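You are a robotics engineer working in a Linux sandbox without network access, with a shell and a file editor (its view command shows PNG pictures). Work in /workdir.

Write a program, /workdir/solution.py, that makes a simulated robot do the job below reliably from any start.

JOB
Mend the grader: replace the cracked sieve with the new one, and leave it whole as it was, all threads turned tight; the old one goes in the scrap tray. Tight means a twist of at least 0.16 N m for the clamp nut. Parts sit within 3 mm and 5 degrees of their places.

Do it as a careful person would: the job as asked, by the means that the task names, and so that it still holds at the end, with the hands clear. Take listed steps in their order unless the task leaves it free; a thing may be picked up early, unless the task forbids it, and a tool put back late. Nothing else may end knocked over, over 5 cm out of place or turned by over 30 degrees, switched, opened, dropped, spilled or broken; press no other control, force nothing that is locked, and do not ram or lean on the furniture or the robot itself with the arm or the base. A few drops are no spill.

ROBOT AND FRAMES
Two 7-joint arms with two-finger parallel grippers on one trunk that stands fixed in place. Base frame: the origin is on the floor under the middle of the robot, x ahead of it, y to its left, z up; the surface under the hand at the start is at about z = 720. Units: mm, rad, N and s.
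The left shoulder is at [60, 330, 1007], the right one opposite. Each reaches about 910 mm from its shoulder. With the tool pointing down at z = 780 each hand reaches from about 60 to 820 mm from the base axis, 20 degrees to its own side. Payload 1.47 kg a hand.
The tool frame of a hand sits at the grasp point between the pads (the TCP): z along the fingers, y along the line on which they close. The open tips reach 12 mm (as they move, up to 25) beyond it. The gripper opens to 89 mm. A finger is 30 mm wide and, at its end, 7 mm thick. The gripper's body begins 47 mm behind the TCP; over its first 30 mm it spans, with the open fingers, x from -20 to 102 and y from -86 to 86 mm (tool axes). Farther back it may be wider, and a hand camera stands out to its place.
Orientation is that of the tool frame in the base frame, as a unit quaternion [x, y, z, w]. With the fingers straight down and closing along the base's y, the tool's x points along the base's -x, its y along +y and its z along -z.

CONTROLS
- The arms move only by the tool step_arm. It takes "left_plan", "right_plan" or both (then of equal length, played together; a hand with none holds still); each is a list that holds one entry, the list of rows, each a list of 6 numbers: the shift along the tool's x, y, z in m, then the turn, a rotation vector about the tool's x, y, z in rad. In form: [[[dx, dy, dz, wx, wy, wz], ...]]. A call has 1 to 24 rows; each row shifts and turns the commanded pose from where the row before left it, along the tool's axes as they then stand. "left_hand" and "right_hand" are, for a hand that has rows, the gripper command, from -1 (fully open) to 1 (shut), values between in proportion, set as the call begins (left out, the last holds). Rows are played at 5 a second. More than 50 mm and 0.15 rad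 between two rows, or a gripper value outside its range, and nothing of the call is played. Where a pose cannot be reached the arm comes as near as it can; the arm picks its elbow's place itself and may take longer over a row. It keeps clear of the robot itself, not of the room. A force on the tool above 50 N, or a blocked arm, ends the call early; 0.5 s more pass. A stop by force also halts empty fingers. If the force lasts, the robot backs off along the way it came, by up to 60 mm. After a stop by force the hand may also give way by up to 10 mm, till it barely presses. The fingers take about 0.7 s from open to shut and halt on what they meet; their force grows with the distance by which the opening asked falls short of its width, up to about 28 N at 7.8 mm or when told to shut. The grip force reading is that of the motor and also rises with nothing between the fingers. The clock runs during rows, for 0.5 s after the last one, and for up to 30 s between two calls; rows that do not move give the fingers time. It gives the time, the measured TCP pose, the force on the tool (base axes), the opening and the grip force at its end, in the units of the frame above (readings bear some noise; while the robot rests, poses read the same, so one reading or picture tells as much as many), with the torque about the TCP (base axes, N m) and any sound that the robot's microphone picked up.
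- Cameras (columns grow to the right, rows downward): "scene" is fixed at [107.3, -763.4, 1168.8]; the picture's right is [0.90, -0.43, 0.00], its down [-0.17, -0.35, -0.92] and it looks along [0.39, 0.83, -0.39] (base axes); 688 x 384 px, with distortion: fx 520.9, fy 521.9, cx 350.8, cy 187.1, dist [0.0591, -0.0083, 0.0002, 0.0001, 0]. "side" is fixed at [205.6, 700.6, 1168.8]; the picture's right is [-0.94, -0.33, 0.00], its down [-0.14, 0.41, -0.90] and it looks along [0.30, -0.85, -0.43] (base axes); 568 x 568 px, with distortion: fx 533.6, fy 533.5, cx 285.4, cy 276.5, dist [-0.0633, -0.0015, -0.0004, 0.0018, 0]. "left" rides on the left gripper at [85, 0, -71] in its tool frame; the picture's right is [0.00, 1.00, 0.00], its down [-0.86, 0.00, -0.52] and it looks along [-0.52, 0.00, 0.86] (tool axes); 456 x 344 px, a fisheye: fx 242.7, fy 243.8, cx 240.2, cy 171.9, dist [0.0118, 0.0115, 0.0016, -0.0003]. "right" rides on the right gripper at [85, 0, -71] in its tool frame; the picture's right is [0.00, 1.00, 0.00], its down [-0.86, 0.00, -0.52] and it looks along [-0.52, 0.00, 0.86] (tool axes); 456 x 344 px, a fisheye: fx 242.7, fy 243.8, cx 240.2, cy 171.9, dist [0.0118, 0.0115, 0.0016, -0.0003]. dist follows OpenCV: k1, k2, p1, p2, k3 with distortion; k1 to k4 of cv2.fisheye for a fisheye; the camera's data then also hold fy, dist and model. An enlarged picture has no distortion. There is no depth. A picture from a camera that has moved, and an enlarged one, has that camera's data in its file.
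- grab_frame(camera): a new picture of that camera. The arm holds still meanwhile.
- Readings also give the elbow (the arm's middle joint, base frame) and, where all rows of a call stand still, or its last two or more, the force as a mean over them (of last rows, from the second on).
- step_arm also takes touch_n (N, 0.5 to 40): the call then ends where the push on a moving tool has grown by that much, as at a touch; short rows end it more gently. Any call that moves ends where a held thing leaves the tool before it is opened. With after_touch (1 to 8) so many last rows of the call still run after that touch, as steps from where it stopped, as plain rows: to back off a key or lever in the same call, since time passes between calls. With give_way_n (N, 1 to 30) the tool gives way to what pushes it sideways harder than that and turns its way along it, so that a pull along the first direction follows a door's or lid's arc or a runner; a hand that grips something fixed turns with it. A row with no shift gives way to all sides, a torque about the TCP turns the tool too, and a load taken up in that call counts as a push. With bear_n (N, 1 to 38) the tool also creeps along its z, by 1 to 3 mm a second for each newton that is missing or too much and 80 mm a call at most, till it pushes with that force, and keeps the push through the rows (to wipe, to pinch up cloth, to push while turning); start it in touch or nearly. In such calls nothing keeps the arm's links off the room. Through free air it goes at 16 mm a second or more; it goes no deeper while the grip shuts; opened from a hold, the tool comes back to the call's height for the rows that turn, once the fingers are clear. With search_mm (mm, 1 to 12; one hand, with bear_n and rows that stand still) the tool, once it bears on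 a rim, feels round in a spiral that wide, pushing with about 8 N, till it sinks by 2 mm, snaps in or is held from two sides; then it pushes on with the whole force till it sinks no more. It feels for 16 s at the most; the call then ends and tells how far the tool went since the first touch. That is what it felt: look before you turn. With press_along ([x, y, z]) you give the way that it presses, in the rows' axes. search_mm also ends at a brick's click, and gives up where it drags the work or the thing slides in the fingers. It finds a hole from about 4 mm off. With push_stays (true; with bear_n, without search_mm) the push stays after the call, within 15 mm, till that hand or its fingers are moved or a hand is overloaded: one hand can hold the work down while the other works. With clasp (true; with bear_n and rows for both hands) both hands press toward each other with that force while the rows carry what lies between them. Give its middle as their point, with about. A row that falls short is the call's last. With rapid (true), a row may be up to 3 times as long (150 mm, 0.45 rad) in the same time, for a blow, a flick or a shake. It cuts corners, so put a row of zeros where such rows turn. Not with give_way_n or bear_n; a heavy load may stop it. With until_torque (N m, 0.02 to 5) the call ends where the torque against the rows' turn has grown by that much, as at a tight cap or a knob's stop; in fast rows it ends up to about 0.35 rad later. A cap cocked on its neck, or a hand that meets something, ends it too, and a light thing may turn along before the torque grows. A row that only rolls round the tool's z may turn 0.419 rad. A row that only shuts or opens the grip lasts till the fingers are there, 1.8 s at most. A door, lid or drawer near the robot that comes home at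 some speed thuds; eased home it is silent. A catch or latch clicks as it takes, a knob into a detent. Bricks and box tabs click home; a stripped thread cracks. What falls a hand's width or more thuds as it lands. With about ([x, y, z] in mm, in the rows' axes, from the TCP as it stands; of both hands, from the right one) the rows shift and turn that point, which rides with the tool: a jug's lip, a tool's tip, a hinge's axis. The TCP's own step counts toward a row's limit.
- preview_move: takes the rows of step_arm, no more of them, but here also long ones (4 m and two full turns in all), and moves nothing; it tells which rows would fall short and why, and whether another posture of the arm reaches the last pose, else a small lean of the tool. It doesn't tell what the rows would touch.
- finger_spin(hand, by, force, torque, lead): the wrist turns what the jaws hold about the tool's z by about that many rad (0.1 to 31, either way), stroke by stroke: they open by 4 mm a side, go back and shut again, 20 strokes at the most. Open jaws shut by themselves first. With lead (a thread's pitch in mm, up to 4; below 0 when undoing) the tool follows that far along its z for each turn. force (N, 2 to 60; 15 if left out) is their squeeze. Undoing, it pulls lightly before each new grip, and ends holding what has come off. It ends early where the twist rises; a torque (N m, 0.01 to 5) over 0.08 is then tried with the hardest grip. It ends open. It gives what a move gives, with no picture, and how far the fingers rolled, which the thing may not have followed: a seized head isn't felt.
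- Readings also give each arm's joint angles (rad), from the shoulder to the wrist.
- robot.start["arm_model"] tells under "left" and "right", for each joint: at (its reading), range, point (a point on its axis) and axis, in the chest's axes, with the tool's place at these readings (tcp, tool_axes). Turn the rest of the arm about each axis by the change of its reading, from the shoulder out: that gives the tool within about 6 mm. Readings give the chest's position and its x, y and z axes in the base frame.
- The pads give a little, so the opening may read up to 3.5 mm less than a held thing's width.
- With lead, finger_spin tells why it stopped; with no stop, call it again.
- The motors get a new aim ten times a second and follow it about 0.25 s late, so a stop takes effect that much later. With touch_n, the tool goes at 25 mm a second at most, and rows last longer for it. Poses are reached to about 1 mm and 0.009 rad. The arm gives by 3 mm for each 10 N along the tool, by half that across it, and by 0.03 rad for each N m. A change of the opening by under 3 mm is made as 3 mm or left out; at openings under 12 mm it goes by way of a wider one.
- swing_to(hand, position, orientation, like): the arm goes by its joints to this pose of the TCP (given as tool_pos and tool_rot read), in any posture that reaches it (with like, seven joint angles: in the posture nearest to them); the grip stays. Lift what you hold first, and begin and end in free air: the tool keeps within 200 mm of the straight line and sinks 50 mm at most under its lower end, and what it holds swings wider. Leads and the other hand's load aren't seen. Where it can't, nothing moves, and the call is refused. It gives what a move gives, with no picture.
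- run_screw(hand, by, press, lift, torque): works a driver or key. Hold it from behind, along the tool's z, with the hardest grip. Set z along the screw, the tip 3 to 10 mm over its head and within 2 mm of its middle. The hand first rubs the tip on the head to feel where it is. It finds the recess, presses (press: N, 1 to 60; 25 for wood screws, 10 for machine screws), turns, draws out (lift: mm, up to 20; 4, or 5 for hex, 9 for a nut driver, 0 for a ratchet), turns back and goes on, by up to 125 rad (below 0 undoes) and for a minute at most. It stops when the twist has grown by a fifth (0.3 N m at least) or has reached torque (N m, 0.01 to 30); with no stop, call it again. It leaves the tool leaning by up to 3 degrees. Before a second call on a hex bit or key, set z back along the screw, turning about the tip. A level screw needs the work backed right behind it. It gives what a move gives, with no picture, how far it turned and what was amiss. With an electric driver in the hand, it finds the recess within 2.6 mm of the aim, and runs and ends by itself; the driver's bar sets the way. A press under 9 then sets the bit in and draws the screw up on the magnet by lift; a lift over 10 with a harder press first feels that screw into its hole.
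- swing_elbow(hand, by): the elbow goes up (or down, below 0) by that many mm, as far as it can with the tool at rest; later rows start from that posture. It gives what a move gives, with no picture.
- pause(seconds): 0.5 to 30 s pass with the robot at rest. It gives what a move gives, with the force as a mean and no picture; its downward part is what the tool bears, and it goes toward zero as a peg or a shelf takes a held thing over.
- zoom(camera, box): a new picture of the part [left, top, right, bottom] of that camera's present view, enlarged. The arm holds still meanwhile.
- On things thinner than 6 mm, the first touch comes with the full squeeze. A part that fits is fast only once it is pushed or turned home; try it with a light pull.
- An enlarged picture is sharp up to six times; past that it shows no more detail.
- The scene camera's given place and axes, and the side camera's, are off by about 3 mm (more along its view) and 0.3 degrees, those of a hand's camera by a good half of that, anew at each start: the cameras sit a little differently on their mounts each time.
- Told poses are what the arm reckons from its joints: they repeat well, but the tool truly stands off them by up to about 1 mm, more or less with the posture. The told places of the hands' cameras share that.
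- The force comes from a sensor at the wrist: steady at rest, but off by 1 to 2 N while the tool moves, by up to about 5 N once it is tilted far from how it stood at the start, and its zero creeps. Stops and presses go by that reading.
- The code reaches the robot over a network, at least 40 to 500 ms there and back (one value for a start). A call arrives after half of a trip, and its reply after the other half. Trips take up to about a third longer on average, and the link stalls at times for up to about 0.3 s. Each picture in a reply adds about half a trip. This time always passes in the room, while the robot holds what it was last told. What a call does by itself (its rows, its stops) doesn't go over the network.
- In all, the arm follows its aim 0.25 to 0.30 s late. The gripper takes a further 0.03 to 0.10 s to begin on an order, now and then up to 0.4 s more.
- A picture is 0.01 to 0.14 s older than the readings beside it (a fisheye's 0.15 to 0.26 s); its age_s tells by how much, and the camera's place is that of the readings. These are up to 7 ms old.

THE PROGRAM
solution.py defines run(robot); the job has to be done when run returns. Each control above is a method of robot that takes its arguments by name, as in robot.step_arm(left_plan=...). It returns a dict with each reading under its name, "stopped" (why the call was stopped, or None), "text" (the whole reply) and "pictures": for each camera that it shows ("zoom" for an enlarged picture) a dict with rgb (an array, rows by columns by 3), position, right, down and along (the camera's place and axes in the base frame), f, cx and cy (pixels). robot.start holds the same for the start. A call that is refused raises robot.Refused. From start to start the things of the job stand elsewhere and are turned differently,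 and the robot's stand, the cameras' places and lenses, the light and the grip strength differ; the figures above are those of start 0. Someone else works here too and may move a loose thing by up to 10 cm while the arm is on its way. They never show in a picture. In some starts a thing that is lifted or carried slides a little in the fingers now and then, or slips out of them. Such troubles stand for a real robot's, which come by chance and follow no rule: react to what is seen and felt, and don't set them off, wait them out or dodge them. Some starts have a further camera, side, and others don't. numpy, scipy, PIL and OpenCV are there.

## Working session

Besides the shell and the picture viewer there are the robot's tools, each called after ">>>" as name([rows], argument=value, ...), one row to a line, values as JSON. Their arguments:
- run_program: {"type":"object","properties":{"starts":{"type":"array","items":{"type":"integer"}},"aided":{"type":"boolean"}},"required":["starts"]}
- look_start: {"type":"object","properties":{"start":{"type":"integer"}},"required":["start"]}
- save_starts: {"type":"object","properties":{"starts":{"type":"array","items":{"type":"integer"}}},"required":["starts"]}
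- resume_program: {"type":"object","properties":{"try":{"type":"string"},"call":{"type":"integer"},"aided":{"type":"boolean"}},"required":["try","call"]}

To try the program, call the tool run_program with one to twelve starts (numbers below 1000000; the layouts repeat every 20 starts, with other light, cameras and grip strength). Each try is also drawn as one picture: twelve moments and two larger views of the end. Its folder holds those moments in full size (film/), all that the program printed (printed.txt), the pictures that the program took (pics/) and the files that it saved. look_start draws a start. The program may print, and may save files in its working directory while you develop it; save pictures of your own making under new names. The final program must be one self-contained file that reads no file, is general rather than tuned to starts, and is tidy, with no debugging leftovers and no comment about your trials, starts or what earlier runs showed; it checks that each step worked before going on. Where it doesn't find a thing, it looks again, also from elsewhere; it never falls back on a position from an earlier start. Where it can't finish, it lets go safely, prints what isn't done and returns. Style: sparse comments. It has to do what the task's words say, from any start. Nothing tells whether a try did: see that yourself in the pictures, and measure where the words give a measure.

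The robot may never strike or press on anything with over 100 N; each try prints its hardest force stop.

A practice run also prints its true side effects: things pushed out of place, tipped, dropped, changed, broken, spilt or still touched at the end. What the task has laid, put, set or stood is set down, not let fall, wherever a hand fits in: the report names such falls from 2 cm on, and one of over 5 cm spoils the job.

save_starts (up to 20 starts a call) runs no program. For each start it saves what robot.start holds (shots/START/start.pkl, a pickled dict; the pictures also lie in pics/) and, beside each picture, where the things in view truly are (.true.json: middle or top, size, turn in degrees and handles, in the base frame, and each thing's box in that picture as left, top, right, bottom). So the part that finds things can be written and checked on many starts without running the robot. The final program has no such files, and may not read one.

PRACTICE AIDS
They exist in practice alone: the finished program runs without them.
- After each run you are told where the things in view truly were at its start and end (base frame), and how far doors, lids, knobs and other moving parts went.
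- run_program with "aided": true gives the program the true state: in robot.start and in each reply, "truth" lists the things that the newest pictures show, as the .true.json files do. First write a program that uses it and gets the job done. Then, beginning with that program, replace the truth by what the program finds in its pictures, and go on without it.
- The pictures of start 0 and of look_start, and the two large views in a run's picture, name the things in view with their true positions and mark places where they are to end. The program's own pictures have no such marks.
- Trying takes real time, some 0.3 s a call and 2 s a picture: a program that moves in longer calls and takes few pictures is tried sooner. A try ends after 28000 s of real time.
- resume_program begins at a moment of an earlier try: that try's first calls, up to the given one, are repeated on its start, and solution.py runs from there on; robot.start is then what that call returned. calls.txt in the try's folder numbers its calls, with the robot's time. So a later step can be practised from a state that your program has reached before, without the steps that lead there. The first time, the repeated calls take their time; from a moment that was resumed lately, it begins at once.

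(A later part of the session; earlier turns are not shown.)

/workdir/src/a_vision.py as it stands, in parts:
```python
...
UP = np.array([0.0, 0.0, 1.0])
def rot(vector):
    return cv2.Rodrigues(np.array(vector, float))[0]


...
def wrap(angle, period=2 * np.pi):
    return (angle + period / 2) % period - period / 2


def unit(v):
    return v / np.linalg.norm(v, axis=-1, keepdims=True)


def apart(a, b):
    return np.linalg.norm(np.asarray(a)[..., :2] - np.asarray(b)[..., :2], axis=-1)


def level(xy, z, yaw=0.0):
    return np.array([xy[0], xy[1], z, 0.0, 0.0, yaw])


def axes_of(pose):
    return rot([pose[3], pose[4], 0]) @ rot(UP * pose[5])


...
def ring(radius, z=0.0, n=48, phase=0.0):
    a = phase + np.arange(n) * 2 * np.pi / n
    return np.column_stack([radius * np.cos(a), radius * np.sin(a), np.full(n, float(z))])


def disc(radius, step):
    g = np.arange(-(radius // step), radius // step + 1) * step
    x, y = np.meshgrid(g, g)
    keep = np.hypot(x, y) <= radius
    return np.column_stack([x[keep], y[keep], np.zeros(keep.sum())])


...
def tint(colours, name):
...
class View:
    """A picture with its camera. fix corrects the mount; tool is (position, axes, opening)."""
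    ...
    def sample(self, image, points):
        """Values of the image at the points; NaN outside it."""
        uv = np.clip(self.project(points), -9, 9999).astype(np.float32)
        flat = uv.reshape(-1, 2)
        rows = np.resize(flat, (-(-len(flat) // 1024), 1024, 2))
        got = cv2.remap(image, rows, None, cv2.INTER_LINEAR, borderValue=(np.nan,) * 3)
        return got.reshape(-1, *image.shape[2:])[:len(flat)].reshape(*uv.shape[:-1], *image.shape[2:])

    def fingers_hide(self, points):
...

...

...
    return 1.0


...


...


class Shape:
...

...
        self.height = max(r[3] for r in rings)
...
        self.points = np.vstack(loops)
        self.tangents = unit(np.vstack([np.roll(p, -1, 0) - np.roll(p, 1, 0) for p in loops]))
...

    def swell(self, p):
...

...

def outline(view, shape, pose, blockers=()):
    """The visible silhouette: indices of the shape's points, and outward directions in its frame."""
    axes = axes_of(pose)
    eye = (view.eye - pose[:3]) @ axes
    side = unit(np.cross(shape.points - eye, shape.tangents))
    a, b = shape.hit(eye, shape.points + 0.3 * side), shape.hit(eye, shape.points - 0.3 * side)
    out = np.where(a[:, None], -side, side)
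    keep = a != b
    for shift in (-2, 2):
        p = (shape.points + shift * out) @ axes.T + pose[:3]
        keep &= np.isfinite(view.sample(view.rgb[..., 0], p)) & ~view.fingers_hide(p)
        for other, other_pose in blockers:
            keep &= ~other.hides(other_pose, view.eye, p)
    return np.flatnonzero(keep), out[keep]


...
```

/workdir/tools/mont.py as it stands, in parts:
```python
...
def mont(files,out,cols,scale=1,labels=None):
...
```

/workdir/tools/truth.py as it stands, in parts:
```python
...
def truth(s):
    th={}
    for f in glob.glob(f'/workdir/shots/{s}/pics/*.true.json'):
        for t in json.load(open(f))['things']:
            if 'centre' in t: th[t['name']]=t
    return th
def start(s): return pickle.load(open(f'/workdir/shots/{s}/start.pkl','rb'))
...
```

```bash
cd /workdir && python - <<'EOF'
import re
s=open('src/a_vision.py').read()
a=s.index('# ---------------------------------------------------------------- parts')
b=s.index('def outline(')
new='''# ---------------------------------------------------------------- shapes

def plain(angle):
    return 1.0


def lobed(angle):
    return 1 + 0.0675 * (np.cos(6 * angle) - 1)


def square(angle):
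    return (np.cos(angle) ** 16 + np.sin(angle) ** 16) ** (-1 / 16)


class Shape:
    """Rings of (inner radius, outer radius, foot, top), the first one the widest, with rows of holes in a floor."""

    def __init__(self, colour, contrast, rings, holes=(), form=plain, period=0.0, bore=None):
        self.colour, self.contrast, self.rings, self.holes = colour, contrast, rings, holes
        self.form, self.period, self.bore = form, period, bore
        _, radius, self.low, self.high = rings[0]
        self.height = max(r[3] for r in rings)
        self.rim = ring(radius, 0, 120)
        self.rim *= np.reshape(self.swell(self.rim), (-1, 1))
        self.radius = np.linalg.norm(self.rim, axis=1).max()
        loops = [self.rim + self.high * UP, self.rim + self.low * UP]
        for count, radius, size in holes:
            loops += [middle + ring(size / 2, z, 14) for middle in ring(radius, 0, count) for z in (0, 3)]
        self.points = np.vstack(loops)
        self.tangents = unit(np.vstack([np.roll(p, -1, 0) - np.roll(p, 1, 0) for p in loops]))
        self.on_rim = np.arange(len(self.points)) < 2 * len(self.rim)

    def swell(self, p):
        return self.form(np.arctan2(p[..., 1], p[..., 0]))

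    def pierced(self, p, yaw=0.0):
        r, angle = np.hypot(p[..., 0], p[..., 1]), np.arctan2(p[..., 1], p[..., 0]) - yaw
        inside = np.zeros(angle.shape, bool)
        for count, radius, size in self.holes:
            a = wrap(angle, 2 * np.pi / count)
            inside |= np.hypot(r * np.cos(a) - radius, r * np.sin(a)) < size / 2
        return inside

    def hit(self, eye, points, floor=True):
        """Whether the rays from the eye through the points meet the shape (in its own frame)."""
        ray = points - eye
        ray = ray / np.minimum(ray[:, 2:], -1e-6)
        met = np.zeros(len(points), bool)
        for inner, outer, foot, top in self.rings:
            if floor or top > 3:
                levels = np.linspace(foot, top, int((top - foot) / 1.5) + 2)
                p = eye + (levels - eye[2])[:, None, None] * ray
                r = np.hypot(p[..., 0], p[..., 1]) / self.swell(p)
                solid = (r >= inner) & (r <= outer)
                met |= (solid & ~self.pierced(p) if top <= 3 else solid).any(0)
        return met

    def hides(self, pose, eye, points):
        axes = axes_of(pose)
        return self.hit((eye - pose[:3]) @ axes, (points - pose[:3]) @ axes)


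SIEVE_RINGS = [(53, 56, 6, 27), (49, 52.5, 0, 9), (0, 50, 0, 3), (0, 10, 0, 20)]
YELLOW = Shape("yellow", 0.3, SIEVE_RINGS, [(13, 38.8, 16), (6, 20.3, 16)], period=2 * np.pi)
RED = Shape("red", 0.3, SIEVE_RINGS, [(10, 36.7, 20)], period=np.pi / 5)
LID = Shape("cream", 0.04, [(0, 56, 6, 9.7), (0, 52.5, 0, 6), (0, 15, 9, 28)], bore=(5.7, 28))
NUT = Shape("dark", 0.5, [(0, 20, 4, 19), (0, 13, 0, 4)], form=lobed, period=np.pi / 3)
BASE = Shape("dark", 0.3, [(0, 70, 0, 10)])
TRAY = Shape("dark", 0.15, [(75, 80, 0, 35), (0, 78, 0, 4)], form=square, period=np.pi / 2)


'''
open('src/a_vision.py','w').write(s[:a]+new+s[b:])
EOF
cat > src/b_find.py <<'EOF'


def grid(middle, span, step, z):
    g = np.arange(-(span // step), span // step + 1) * step
    x, y = np.meshgrid(g + middle[0], g + middle[1], indexing="ij")
    return np.dstack([x, y, np.full(x.shape, float(z))])


def find_grader(views, table):
    """The axis that fits the four coloured bands best in all views, and how well."""
    best = np.array([560.0, 0.0])
    for span, step, heights in ((500, 10, (16.5,)), (50, 2, (9, 24))):
        places = grid(best, span, step, table).reshape(-1, 3)
        total = np.zeros(len(places))
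        for view in views:
            facing = np.arctan2(*(view.eye - places)[:, 1::-1].T)
            a = facing[:, None] + np.radians([-60, -30, 0, 30, 60])
            wall = places[:, None] + 56 * np.dstack([np.cos(a), np.sin(a), 0 * a])
            bands = []
            for k, colour in enumerate(("green", "blue", "yellow", "red")):
                seen = [view.sample(tint(view.log, colour), wall + (26 + 21 * k + h) * UP) for h in heights]
                bands.append(np.clip(np.nan_to_num(seen) / 0.25, 0, 1).mean((0, 2)))
            total += np.prod(bands, 0) ** 0.5
        best = places[total.argmax(), :2] if step > 2 else places[total > 0.97 * total.max() - 1e-9, :2].mean(0)
    return best, total.max()


def seek(view, shape, near, span, z, avoid=(), blockers=()):
    """The best level pose at height z within span of a place, and its score (1 at best)."""
    step = 2.0 if span < 200 else 3.0
    pad = int(shape.radius / step) + 4
    area = grid(near, span + pad * step, step, z)
    places = area[pad:-pad, pad:-pad]

    def layer(height, colour):
        points = area + height * UP
        image = view.sample(tint(view.log, colour), points)
        image[view.fingers_hide(points)] = np.nan
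        for other, pose in blockers:
            image[other.hides(pose, view.eye, points.reshape(-1, 3)).reshape(image.shape)] = np.nan
        return image

    def at(image, p):
        i, j = np.rint(p[:2] / step).astype(int) + pad
        return image[i:i + len(places), j:j + len(places)]

    high, low = layer(shape.high, shape.colour), layer(shape.low, shape.colour)
    allowed = apart(places, near) <= span
    for place, distance in avoid:
        allowed &= apart(places, place) > distance
    weight = 1.0
    if shape.bore:
        top = layer(shape.bore[1], "dark")
        around = np.max([at(top, p) for p in ring(10, 0, 8)], 0)
        hole = np.max([at(top, p) for p in disc(step, step)], 0)
        weight = np.clip(np.nan_to_num(hole - around) / 0.3, 0, 1)
    best = (level(near, z), 0.0)
    for yaw in [0] if shape.form is plain else np.arange(0, shape.period - 1e-6, 6 / shape.radius * 1.5):
        rim = shape.rim[::3] @ rot(UP * yaw).T
        normals = np.cross(shape.tangents[:120:3] @ rot(UP * yaw).T, UP)
        total, count = np.zeros(allowed.shape), np.zeros(allowed.shape)
        for p, n in zip(rim, normals):
            inner, outer = p - 1.3 * step * n, p + 1.3 * step * n
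            far = (places[..., :2] + (p - view.eye)[:2]) @ n[:2] > 0
            drop = np.where(far, at(high, inner) - at(high, outer), at(low, inner) - at(low, outer))
            total += np.clip(np.nan_to_num(drop) / shape.contrast, -0.5, 1)
            count += np.isfinite(drop)
        score = cv2.blur(total / np.maximum(count, 0.5 * len(rim)), (2, 2)) * weight * allowed
        if score.max() > best[1]:
            best = (level(places.reshape(-1, 3)[score.argmax()], z, yaw), score.max())
    return best


def hole_yaw(view, shape, pose):
    """The yaw of a sieve by its holes, nearest to the pose's, and how well the pattern fits."""
    points = disc(48, 1.5) + 1.5 * UP
    axes = axes_of(pose)
    placed = points @ axes.T + pose[:3]
    seen = view.sample(tint(view.log, shape.colour), placed)
    keep = np.isfinite(seen) & ~view.fingers_hide(placed) & ~shape.hit((view.eye - pose[:3]) @ axes, points, False)
    if keep.sum() < 300:
        return pose[5], 0.0
    turns = np.arange(-shape.period / 2, shape.period / 2, np.radians(1))
    solid = 1.0 - shape.pierced(points[keep], turns[:, None])
    match = unit(solid - solid.mean(1, keepdims=True)) @ unit(seen[keep] - seen[keep].mean() + 1e-9)
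    return pose[5] + turns[match.argmax()], match.max()


def bare_table(views, axis, table):
    """Places round the grader, and how far each is from anything but bare table."""
    step = 3.0
    places = grid(axis, 480, step, table)
    bare = np.zeros(places.shape[:2], bool)
    for view in views:
        smooth = cv2.GaussianBlur(view.log, (0, 0), 1.0)
        slope = np.hypot(*np.gradient(smooth, axis=(0, 1))).max(2)
        edges, colour = view.sample(cv2.dilate(slope, np.ones((2, 2))), places), view.sample(smooth, places)
        visible = np.isfinite(edges) & ~view.fingers_hide(places)
        nearby = visible & (np.abs(apart(places, axis) - 130) < 45)
        if nearby.sum() < 500:
            continue
        shade = np.nan_to_num(colour - np.median(colour[nearby], 0))
        calm = visible & (np.nan_to_num(edges) < 0.025) & (np.ptp(shade, axis=2) < 0.15) & (shade.mean(2) > -0.8)
        calm = cv2.morphologyEx(calm.astype(np.uint8), cv2.MORPH_OPEN, np.ones((5, 5)))
        labels = cv2.connectedComponents(calm, connectivity=4)[1]
        votes = np.bincount(labels[nearby & (calm > 0)], minlength=2)
        bare |= (labels == votes.argmax()) & (calm > 0)
    bare = cv2.morphologyEx(np.pad(bare, 2).astype(np.uint8), cv2.MORPH_CLOSE, np.ones((2, 2)))
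    return places, step * cv2.distanceTransform(bare, cv2.DIST_L2, 5)[2:-2, 2:-2]
EOF
cat > tools/build.py <<'EOF'
import glob,sys
src=''.join(open(f).read() for f in sorted(glob.glob('/workdir/src/[a-y]_*.py')))
open('/workdir/tools/sol.py','w').write(src)
if len(sys.argv)>1:
    open('/workdir/solution.py','w').write(src+(open('/workdir/src/z_dev.py').read() if sys.argv[1]=='dev' else ''))
EOF
cat > tools/t_coarse.py <<'EOF'
import sys,time; sys.path[:0]=['/workdir/tools']
from sol import *; from truth import *; from mont import mont
np.set_printoptions(precision=1,suppress=True)
ims=[]
for s in map(int,sys.argv[1:]):
    st=start(s); t=truth(s); g=xy(t,'grader base','clamp nut','red sieve','grader lid'); n=xy(t,'new sieve'); tr=xy(t,'scrap tray')
    V={}
    for c,p in st['pictures'].items():
        tool=(np.array(st[c+'_tool_pos']),Rotation.from_quat(st[c+'_tool_rot']).as_matrix(),st[c+'_opening']) if c in('left','right') else None
        V[c]=View(p,tool=tool)
    t0=time.time(); a,sc=find_grader([V[c] for c in V if c!='side'],720); t1=time.time()
    a1,sc1=find_grader([V['scene']],720)
    o=f'{s} grader {a-g} {sc:.2f} scene only {a1-g} {sc1:.2f} ({t1-t0:.1f}s)'
    for shape,true in((YELLOW,n),(TRAY,tr)):
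        for c in('left','right'):
            t0=time.time(); p,sc=seek(V[c],shape,a,450,720,[(a,115)]); o+=f' | {c[0]} {p[:2]-true} {sc:.2f}'
    print(o,f'{time.time()-t0:.1f}s')
    pl,room=bare_table([V['left'],V['right']],a,720)
    im=np.nan_to_num(V['right'].sample(V['right'].rgb,pl)); im2=np.nan_to_num(V['left'].sample(V['left'].rgb,pl)); im[:,160:]=im2[:,160:]
    im[room>0,1]*=0.8; im[room>60,0]*=0.5
    ims.append(np.ascontiguousarray(im[60:260,:,::-1][::-1,::-1]).astype(np.uint8))
mont(ims,'/workdir/view/a.png',4,1.5,labels=sys.argv[1:])
EOF
python tools/build.py && python tools/t_coarse.py $(seq 0 19)
```

```text
0 grader [-3. -2.] 1.38 scene only [1. 8.] 0.96 (0.1s) | l [1. 0.] 1.00 | r [1. 0.] 1.00 | l [-1. -2.] 0.97 | r [-1.  1.] 1.00 0.9s
1 grader [-0.3  0.7] 1.66 scene only [-0.3  4.7] 0.85 (0.1s) | l [ 1.7 -0.3] 1.00 | r [1.7 2.7] 1.00 | l [nan nan] 0.97 | r [nan nan] 0.90 0.8s
2 grader [-1. -2.] 1.98 scene only [ 2. -3.] 0.97 (0.0s) | l [2. 1.] 1.00 | r [-1.  1.] 1.00 | l [-2.  0.] 1.00 | r [ 1. -6.] 0.99 0.8s
3 grader [-1.7 -2.7] 1.46 scene only [-1. -3.] 0.93 (0.0s) | l [-1.7  3.3] 1.00 | r [ 1.3 -2.7] 1.00 | l [-2.7 -0.7] 1.00 | r [-8.7  5.3] 0.80 0.8s
4 grader [-3. -3.] 1.33 scene only [-3. 16.] 0.83 (0.0s) | l [-1.  1.] 0.99 | r [-1. -2.] 1.00 | l [0. 0.] 1.00 | r [-3. -6.] 1.00 0.8s
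5 grader [1. 0.] 1.82 scene only [-1.  2.] 0.92 (0.0s) | l [4. 2.] 1.00 | r [1. 2.] 1.00 | l [nan nan] 0.98 | r [nan nan] 1.00 0.8s
6 grader [-1. -2.] 1.44 scene only [  6.3 -13.3] 0.98 (0.0s) | l [0. 1.] 1.00 | r [0. 1.] 1.00 | l [-2. -6.] 0.99 | r [-2. -9.] 1.00 0.8s
7 grader [-2. -3.] 1.38 scene only [-5. -8.] 0.98 (0.0s) | l [1. 6.] 0.98 | r [1. 3.] 1.00 | l [0. 3.] 1.00 | r [ 3. -3.] 0.81 0.8s
8 grader [-0.3  1.3] 1.67 scene only [1. 3.] 0.98 (0.0s) | l [-0.3  4.3] 1.00 | r [ 2.7 -1.7] 1.00 | l [-2.3  0.3] 0.98 | r [ 0.7 -2.7] 1.00 0.8s
9 grader [ 1. -4.] 1.35 scene only [ 6.3 15.3] 0.95 (0.0s) | l [ 2. -4.] 1.00 | r [-1.  2.] 0.99 | l [ 2. -5.] 1.00 | r [ 2. -5.] 0.98 0.8s
10 grader [ 3. -4.] 1.39 scene only [ 2. -8.] 0.91 (0.0s) | l [-1.  2.] 1.00 | r [5. 2.] 1.00 | l [-2.  1.] 0.97 | r [  1. -11.] 0.96 0.8s
11 grader [1. 0.] 1.67 scene only [2.3 0.7] 0.99 (0.0s) | l [4. 0.] 0.99 | r [-2.  3.] 1.00 | l [2. 2.] 1.00 | r [-4. -4.] 0.91 0.8s
12 grader [4. 4.] 1.16 scene only [4. 5.] 0.92 (0.0s) | l [2. 1.] 1.00 | r [-4.  1.] 0.99 | l [ 1. -1.] 0.99 | r [ -5. -10.] 1.00 0.8s
13 grader [1. 3.] 1.62 scene only [1. 8.] 1.00 (0.0s) | l [2. 5.] 0.99 | r [2. 5.] 1.00 | l [-2. -2.] 0.98 | r [-2.  1.] 1.00 0.9s
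14 grader [ 1. -4.] 1.85 scene only [ 1.  -6.4] 0.99 (0.0s) | l [ 1. -5.] 1.00 | r [ 4. -2.] 0.99 | l [ 1. -1.] 1.00 | r [ -2. -10.] 0.76 0.8s
15 grader [-0.3 -2.7] 1.87 scene only [ 3.7 -3.3] 0.99 (0.0s) | l [1.7 0.3] 1.00 | r [-1.3 -2.7] 0.98 | l [-0.3 -0.7] 0.99 | r [-3.3 -9.7] 1.00 0.8s
16 grader [-3. -4.] 1.79 scene only [-3. -2.] 0.96 (0.0s) | l [-1. -6.] 0.97 | r [-1.  0.] 0.99 | l [ 0. -4.] 1.00 | r [ -3. -10.] 0.99 0.8s
17 grader [-3.7 -5.3] 1.40 scene only [-5. -7.] 0.89 (0.0s) | l [-0.7  2.7] 0.99 | r [-0.7  2.7] 1.00 | l [1.3 0.7] 1.00 | r [-4.7 -5.3] 1.00 0.8s
18 grader [ 0. -1.] 1.66 scene only [4. 2.] 0.95 (0.0s) | l [ 3. -1.] 0.99 | r [ 0. -1.] 1.00 | l [nan nan] 1.00 | r [nan nan] 0.98 0.8s
19 grader [1. 2.] 1.63 scene only [2. 3.] 0.98 (0.0s) | l [2. 3.] 0.99 | r [-1.  0.] 0.99 | l [-3.  5.] 0.96 | r [ 0. -1.] 0.90 0.8s
```

View /workdir/view/a.png

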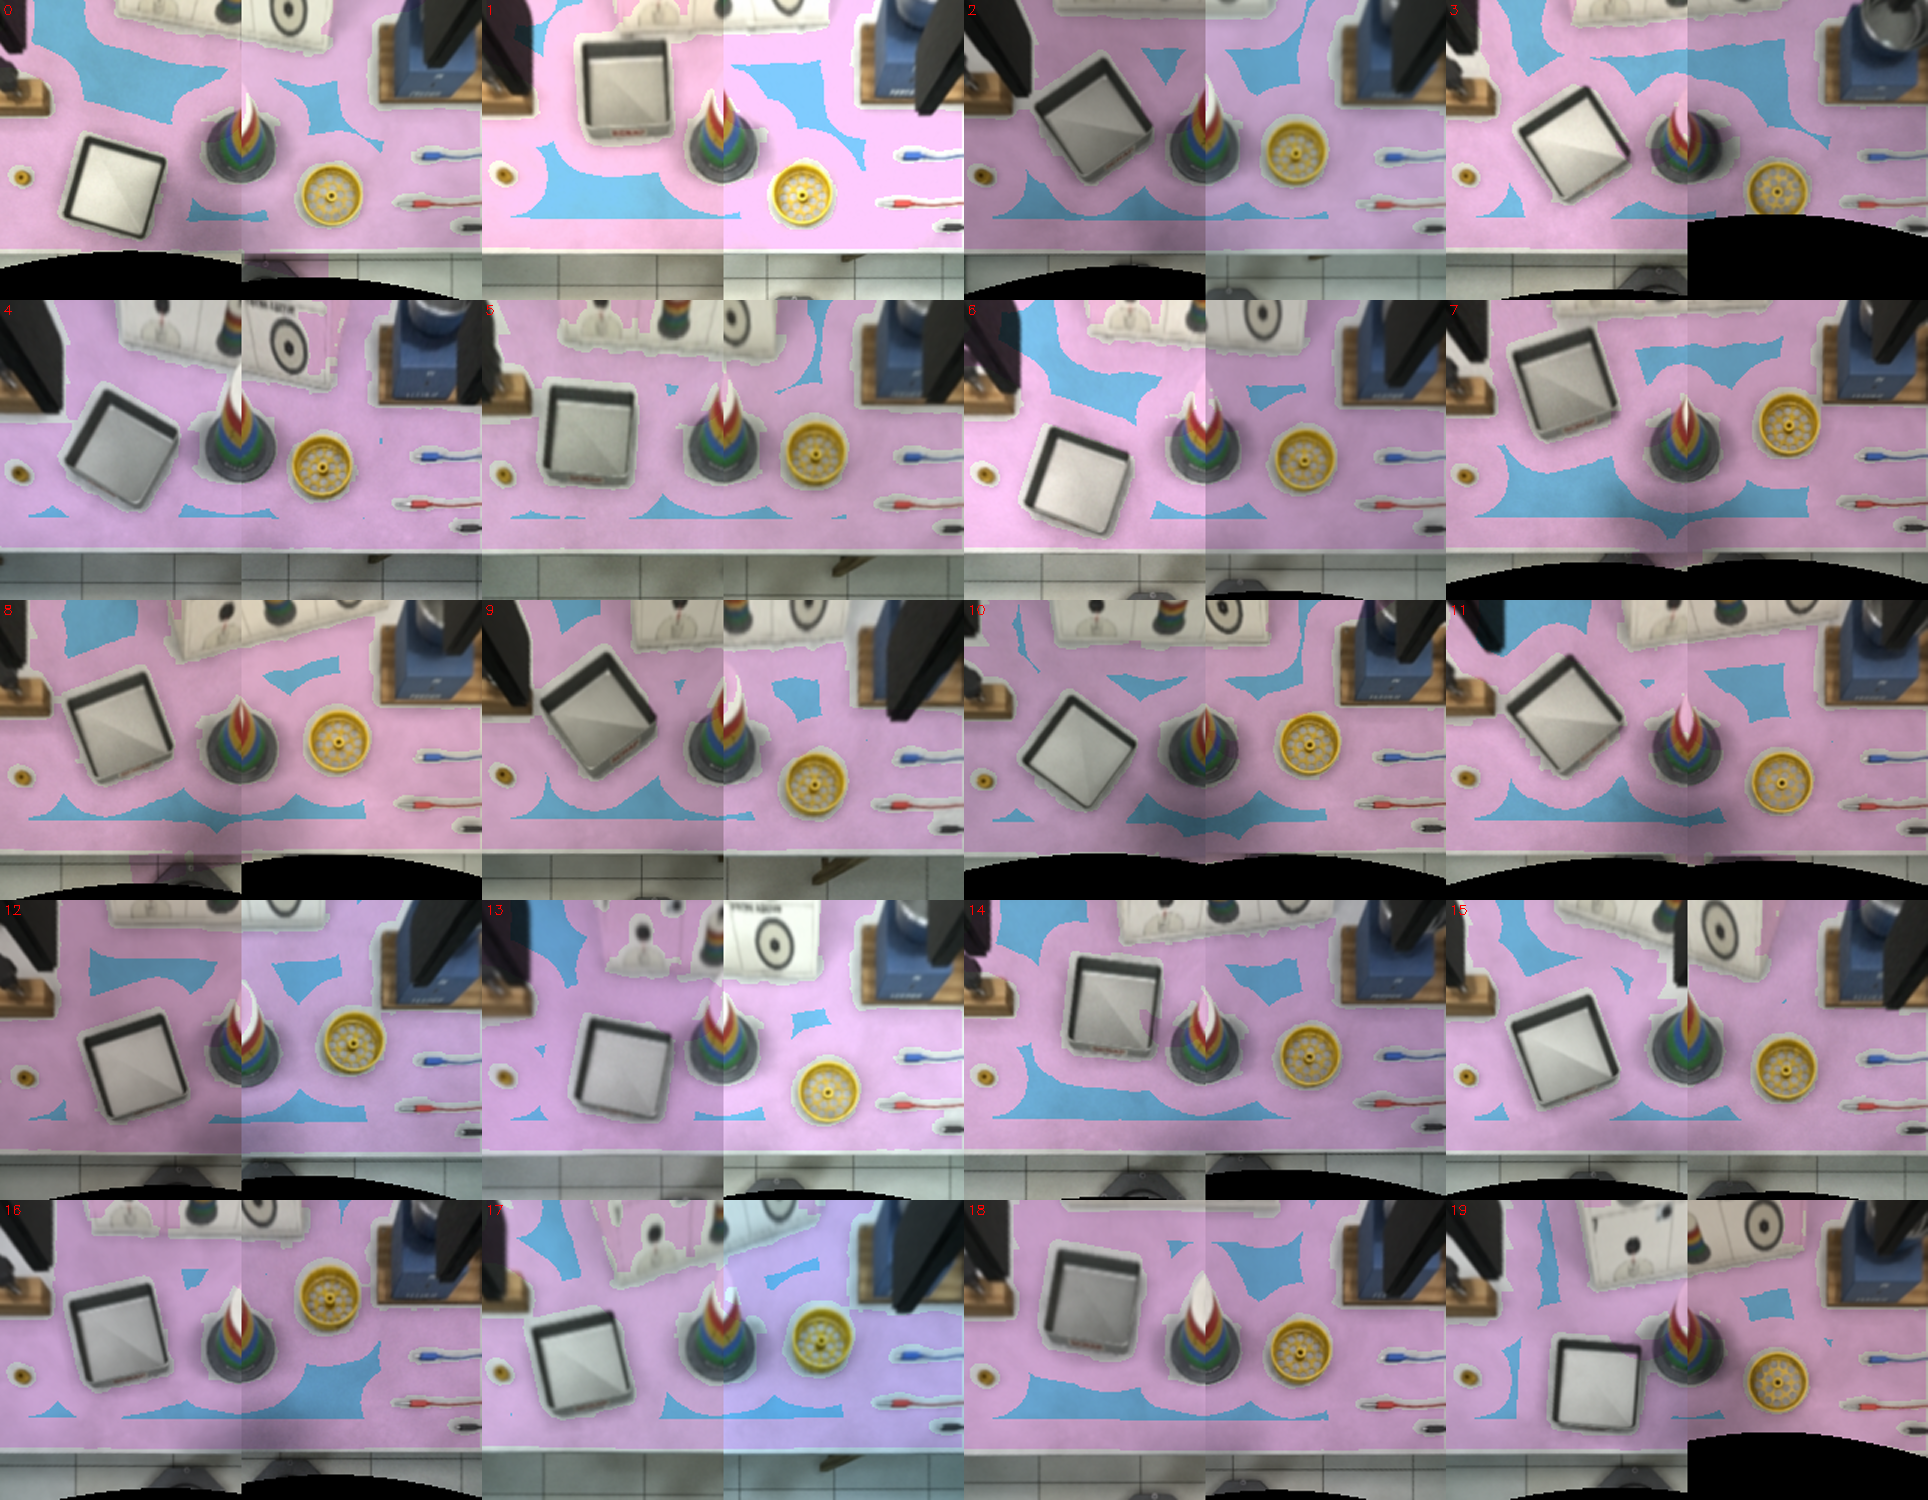

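```bash
cd /workdir && sed -n '/^def run/,$p' runs/013_start0/solution.py | head -40; echo ------; sed -n '/^def run/,$p' runs/015_start0/solution.py | head -50; cut -c1-200 runs/016_start0/printed.txt | head -50; grep -h "stopped in\|left the\|stopped:" runs/*/printed.txt | cut -c1-260 | sort | uniq -c | sort -rn | head
```

```text
def run(robot):
    b=Bot(robot); h='right'; b.last=robot.pause(seconds=0.5)
    G=np.array([507,-100,0.]); n='clamp nut'
    t0=time.time()
    for k in range(7):
        p,R=b.pose(h)
        b.last=robot.grab_frame(camera=h) and b.last
        rows=[[0,0,1.25e-3*0.4/(2*np.pi),0,0,0.4]]*13
        b.step(h,rows,until_torque=0.1); st(b,h,'stroke',n)
        if b.last['stopped']: break
        still(b,h,1,gv(54)); b.step(h,[[0,0,0,0,0,-0.4]]*13); still(b,h,1,1); show(b,h,'regrip')
    for k in range(10):
        b.step(h,[[0,0,0,0,0,0.03]]*2+[[0.]*6]*3); st(b,h,'tight',n)
------
def run(robot):
    b=Bot(robot); h='right'; b.last=robot.pause(seconds=0.5)
    n='clamp nut'
    still(b,h,1,gv(54)); b.step(h,[[0,0,0,0,0,-0.4]]*11); b.sync(h); b.move(h,[508,-101,884]); still(b,h,1,1)
    for k in range(36):
        b.step(h,[[0,0,0,0,0,0.05]]*2+[[0.]*6]*2); r=b.last
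        t=robot.grab_frame(camera=h)['truth']
        print(k,'yaw %.1f'%np.degrees(np.arctan2(*(-b.pose(h)[1][1::-1,0]))),r[h+'_wrist_force'],r[h+'_wrist_torque'][2],r[h+'_opening'],[x['yaw'] for x in t if x['name'] in (n,'grader base','grader lid')],[l for l in r['text'].split('\n') if 'sound' in l or 'heard' in l])
        if r[h+'_wrist_torque'][2]>0.7 or [x['yaw'] for x in t if x['name']=='grader base'][0]<-115: break
['t: 812.6', 'right_tool_pos: [508.0, -100.8, 883.9]', 'right_tool_rot: [0.268, 0.963, 0.0, 0.0]', 'right_wrist_force: [-4.9, -3.1, 10.8]', 'right_mean force: [-5.4, -3.52, 11.2]', 'right_still pressi
press z 883.9 yaw -31.1 [-4.9, -3.1, 10.8] [0.01, -0.01, -0.04, 0.0] 40.0 [-89.0, -92.0] 3.0 None []
0 z 883.8 yaw -36.7 [-5.0, -3.9, 11.3] [0.07, -0.02, -0.04, -0.02] 40.0 [-94.0, -92.0] -2.0 None []
1 z 883.8 yaw -42.5 [-4.8, -3.5, 11.0] [0.07, 0.02, 0.04, -0.05] 40.0 [-100.0, -92.0] -8.0 None []
2 z 883.8 yaw -48.2 [-4.5, -3.3, 11.0] [0.05, 0.03, 0.03, -0.03] 40.0 [-106.0, -92.0] -14.0 None []
3 z 883.7 yaw -53.7 [-5.0, -4.0, 11.2] [0.06, 0.11, 0.05, 0.0] 40.0 [-111.0, -92.0] -19.0 None []
4 z 883.6 yaw -59.2 [-5.5, -4.1, 12.1] [0.18, 0.13, 0.05, 0.02] 40.0 [-117.0, -92.0] -25.0 None []
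5 z 883.4 yaw -65.0 [-5.9, -4.6, 12.7] [0.17, 0.12, 0.09, 0.06] 40.0 [-122.0, -92.0] -30.0 None []
6 z 882.8 yaw -70.6 [-4.4, -3.9, 11.0] [0.18, 0.12, 0.05, 0.09] 39.7 [-127.0, -92.0] -35.0 None []
7 z 882.4 yaw -76.4 [-6.1, -4.3, 13.4] [0.26, 0.21, 0.1, 0.11] 39.7 [-131.0, -92.0] -39.0 None []
8 z 881.8 yaw -82.3 [-5.9, -3.7, 12.4] [0.1, 0.06, 0.01, -0.01] 39.2 [-131.0, -92.0] -39.0 None []
9 z 881.5 yaw -87.6 [-5.7, -3.9, 12.7] [0.21, 0.11, 0.2, 0.18] 38.7 [-135.0, -92.0] -43.0 None []
10 z 880.8 yaw -93.2 [-5.3, -4.0, 12.1] [0.32, 0.19, 0.17, 0.18] 38.4 [-139.0, -92.0] -47.0 None []
11 z 880.6 yaw -98.8 [-6.4, -3.7, 11.6] [0.48, 0.17, 0.25, 0.32] 38.4 [-144.0, -92.0] -52.0 None []
12 z 880.5 yaw -104.3 [-6.0, -3.9, 11.3] [0.46, 0.31, 0.37, 0.12] 38.7 [-148.0, -92.0] -56.0 None []
13 z 880.2 yaw -110.0 [-6.8, -4.3, 13.3] [0.55, 0.32, 0.41, 0.14] 38.7 [-152.0, -92.0] -60.0 None []
14 z 879.5 yaw -116.0 [-6.3, -3.0, 12.5] [0.44, 0.29, 0.2, 0.09] 39.7 [-153.0, -92.0] -61.0 None []
15 z 878.7 yaw -121.4 [-4.6, -1.2, 11.7] [0.4, 0.2, 0.15, 0.04] 39.7 [-153.0, -92.0] -61.0 None []
16 z 877.6 yaw -127.9 [-4.1, -2.0, 12.6] [0.23, 0.23, 0.11, -0.02] 39.7 [-154.0, -92.0] -62.0 None []
17 z 876.8 yaw -133.5 [-2.6, -0.2, 11.8] [0.13, 0.08, 0.09, -0.02] 39.2 [-154.0, -92.0] -62.0 None []
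18 z 875.9 yaw -138.9 [-3.2, -0.5, 12.3] [0.36, 0.33, 0.23, 0.29] 38.4 [-154.0, -92.0] -62.0 None []
19 z 875.0 yaw -144.5 [-0.1, -0.3, 9.3] [0.4, 0.25, 0.15, 0.15] 39.2 [-155.0, -92.0] -63.0 None []
20 z 874.1 yaw -150.0 [-0.8, -0.4, 11.1] [0.4, 0.26, 0.15, 0.06] 39.7 [-155.0, -92.0] -63.0 None []
21 z 873.0 yaw -156.3 [-0.5, -0.5, 11.0] [0.3, 0.31, 0.17, -0.01] 39.7 [-155.0, -92.0] -63.0 None []
0 z 872.6 yaw -155.2 [-2.1, 0.2, 12.6] [-0.29, -0.33, -0.09, 0.01] 39.7 [-155.0, -92.0] -63.0 None []
-1 z 872.2 yaw -153.0 [-2.1, 0.1, 12.7] [-0.35, -0.28, -0.25, 0.04] 39.7 [-154.0, -92.0] -62.0 None []
-2 z 871.7 yaw -150.3 [-1.0, 0.3, 10.9] [-0.28, -0.2, -0.05, -0.1] 39.7 [-154.0, -92.0] -62.0 None []
-3 z 871.3 yaw -148.0 [-1.2, -0.1, 12.3] [-0.23, -0.19, -0.18, -0.07] 39.2 [-154.0, -92.0] -62.0 None []
-4 z 871.0 yaw -145.9 [0.5, 2.0, 10.0] [-0.21, -0.03, -0.1, 0.04] 39.2 [-154.0, -92.0] -62.0 None []
-5 z 870.5 yaw -143.2 [-0.6, 0.9, 11.5] [-0.12, -0.13, 0.11, -0.03] 38.7 [-154.0, -92.0] -62.0 None []
-6 z 870.1 yaw -141.0 [-0.8, 1.5, 11.7] [-0.28, 0.04, -0.09, -0.01] 38.7 [-153.0, -92.0] -61.0 None []
-7 z 869.5 yaw -139.1 [-1.1, 1.2, 11.9] [-0.31, -0.22, -0.03, -0.22] 38.4 [-153.0, -92.0] -61.0 None []
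-8 z 869.2 yaw -137.1 [-1.7, 0.8, 13.4] [-0.44, -0.26, -0.22, -0.09] 38.4 [-152.0, -92.0] -60.0 None []
-9 z 869.0 yaw -134.5 [-1.5, 1.1, 12.8] [-0.54, -0.36, -0.17, -0.16] 38.4 [-151.0, -92.0] -59.0 None []
      4 stopped stopped in row 1 (right hand): the force on the tool changed by as much as was asked; the commanded pose now lies on the row's line, as far along as the tool got
      3      ["stopped in row 1 (right hand): the force on the tool changed by as much as was asked; the commanded pose now lies on the row's line, as far along as the tool got"]
      1 tray t 330.8 p [424.0, 148.9, 762.8] yaw -28.7 F [0.0, 0.0, -0.9] T [0.0, 0.0, 0.01] o 18.4 g 27.7 j7 -1.443 stop stopped in row 1 (right 
      1 touch t 627.4 p [506.6, -100.3, 891.9] yaw -28.9 F [0.5, -0.3, 0.1] T [0.0, 0.07, -0.01] o 40.0 g 27.5 j7 -2.101 stop stopped in row 11 (right
      1 touch t 627.4 p [502.9, -97.0, 914.9] yaw -28.4 F [-5.5, -0.2, 1.0] T [0.06, 0.18, 0.0] o 40.0 g 27.5 j7 -2.131 stop stopped in row 2 (right 
      1 touch t 579.8 p [515.3, -103.8, 928.9] yaw -29.1 F [-0.1, -2.6, 6.2] T [-0.05, 0.16, 0.02] o 29.6 g 27.6 j7 -2.14 stop stopped in row 3 (right 
      1 touch t 531.4 p [507.7, -98.6, 901.0] yaw -28.6 F [0.1, -0.3, 0.2] T [0.08, 0.01, 0.0] o 18.4 g 28.5 j7 -2.126 stop stopped in row 7 (right 
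      1 search t 631.3 p [488.5, -97.2, 907.1] yaw -28.4 F [-1.3, -0.7, 1.2] T [0.12, 0.07, 0.0] o 40.0 g 27.6 j7 -2.121 stop stopped in row 3 (right 
      1 search t 569.5 p [507.5, -99.7, 839.1] yaw -29.1 F [-0.2, -0.3, -1.2] T [0.06, -0.03, -0.01] o 18.4 g 27.8 j7 -2.086 stop stopped in row 3 (right 
      1 palm t 314.8 p [506.8, -100.1, 824.1] yaw -28.7 F [-0.1, -0.7, 0.7] T [0.09, 0.0, -0.01] o 40.0 g 0.1 j7 -2.011 stop stopped in row 1 (right hand): the force on the tool changed by as much as was asked; the commanded pose now lies on the row's line, as far alo
```

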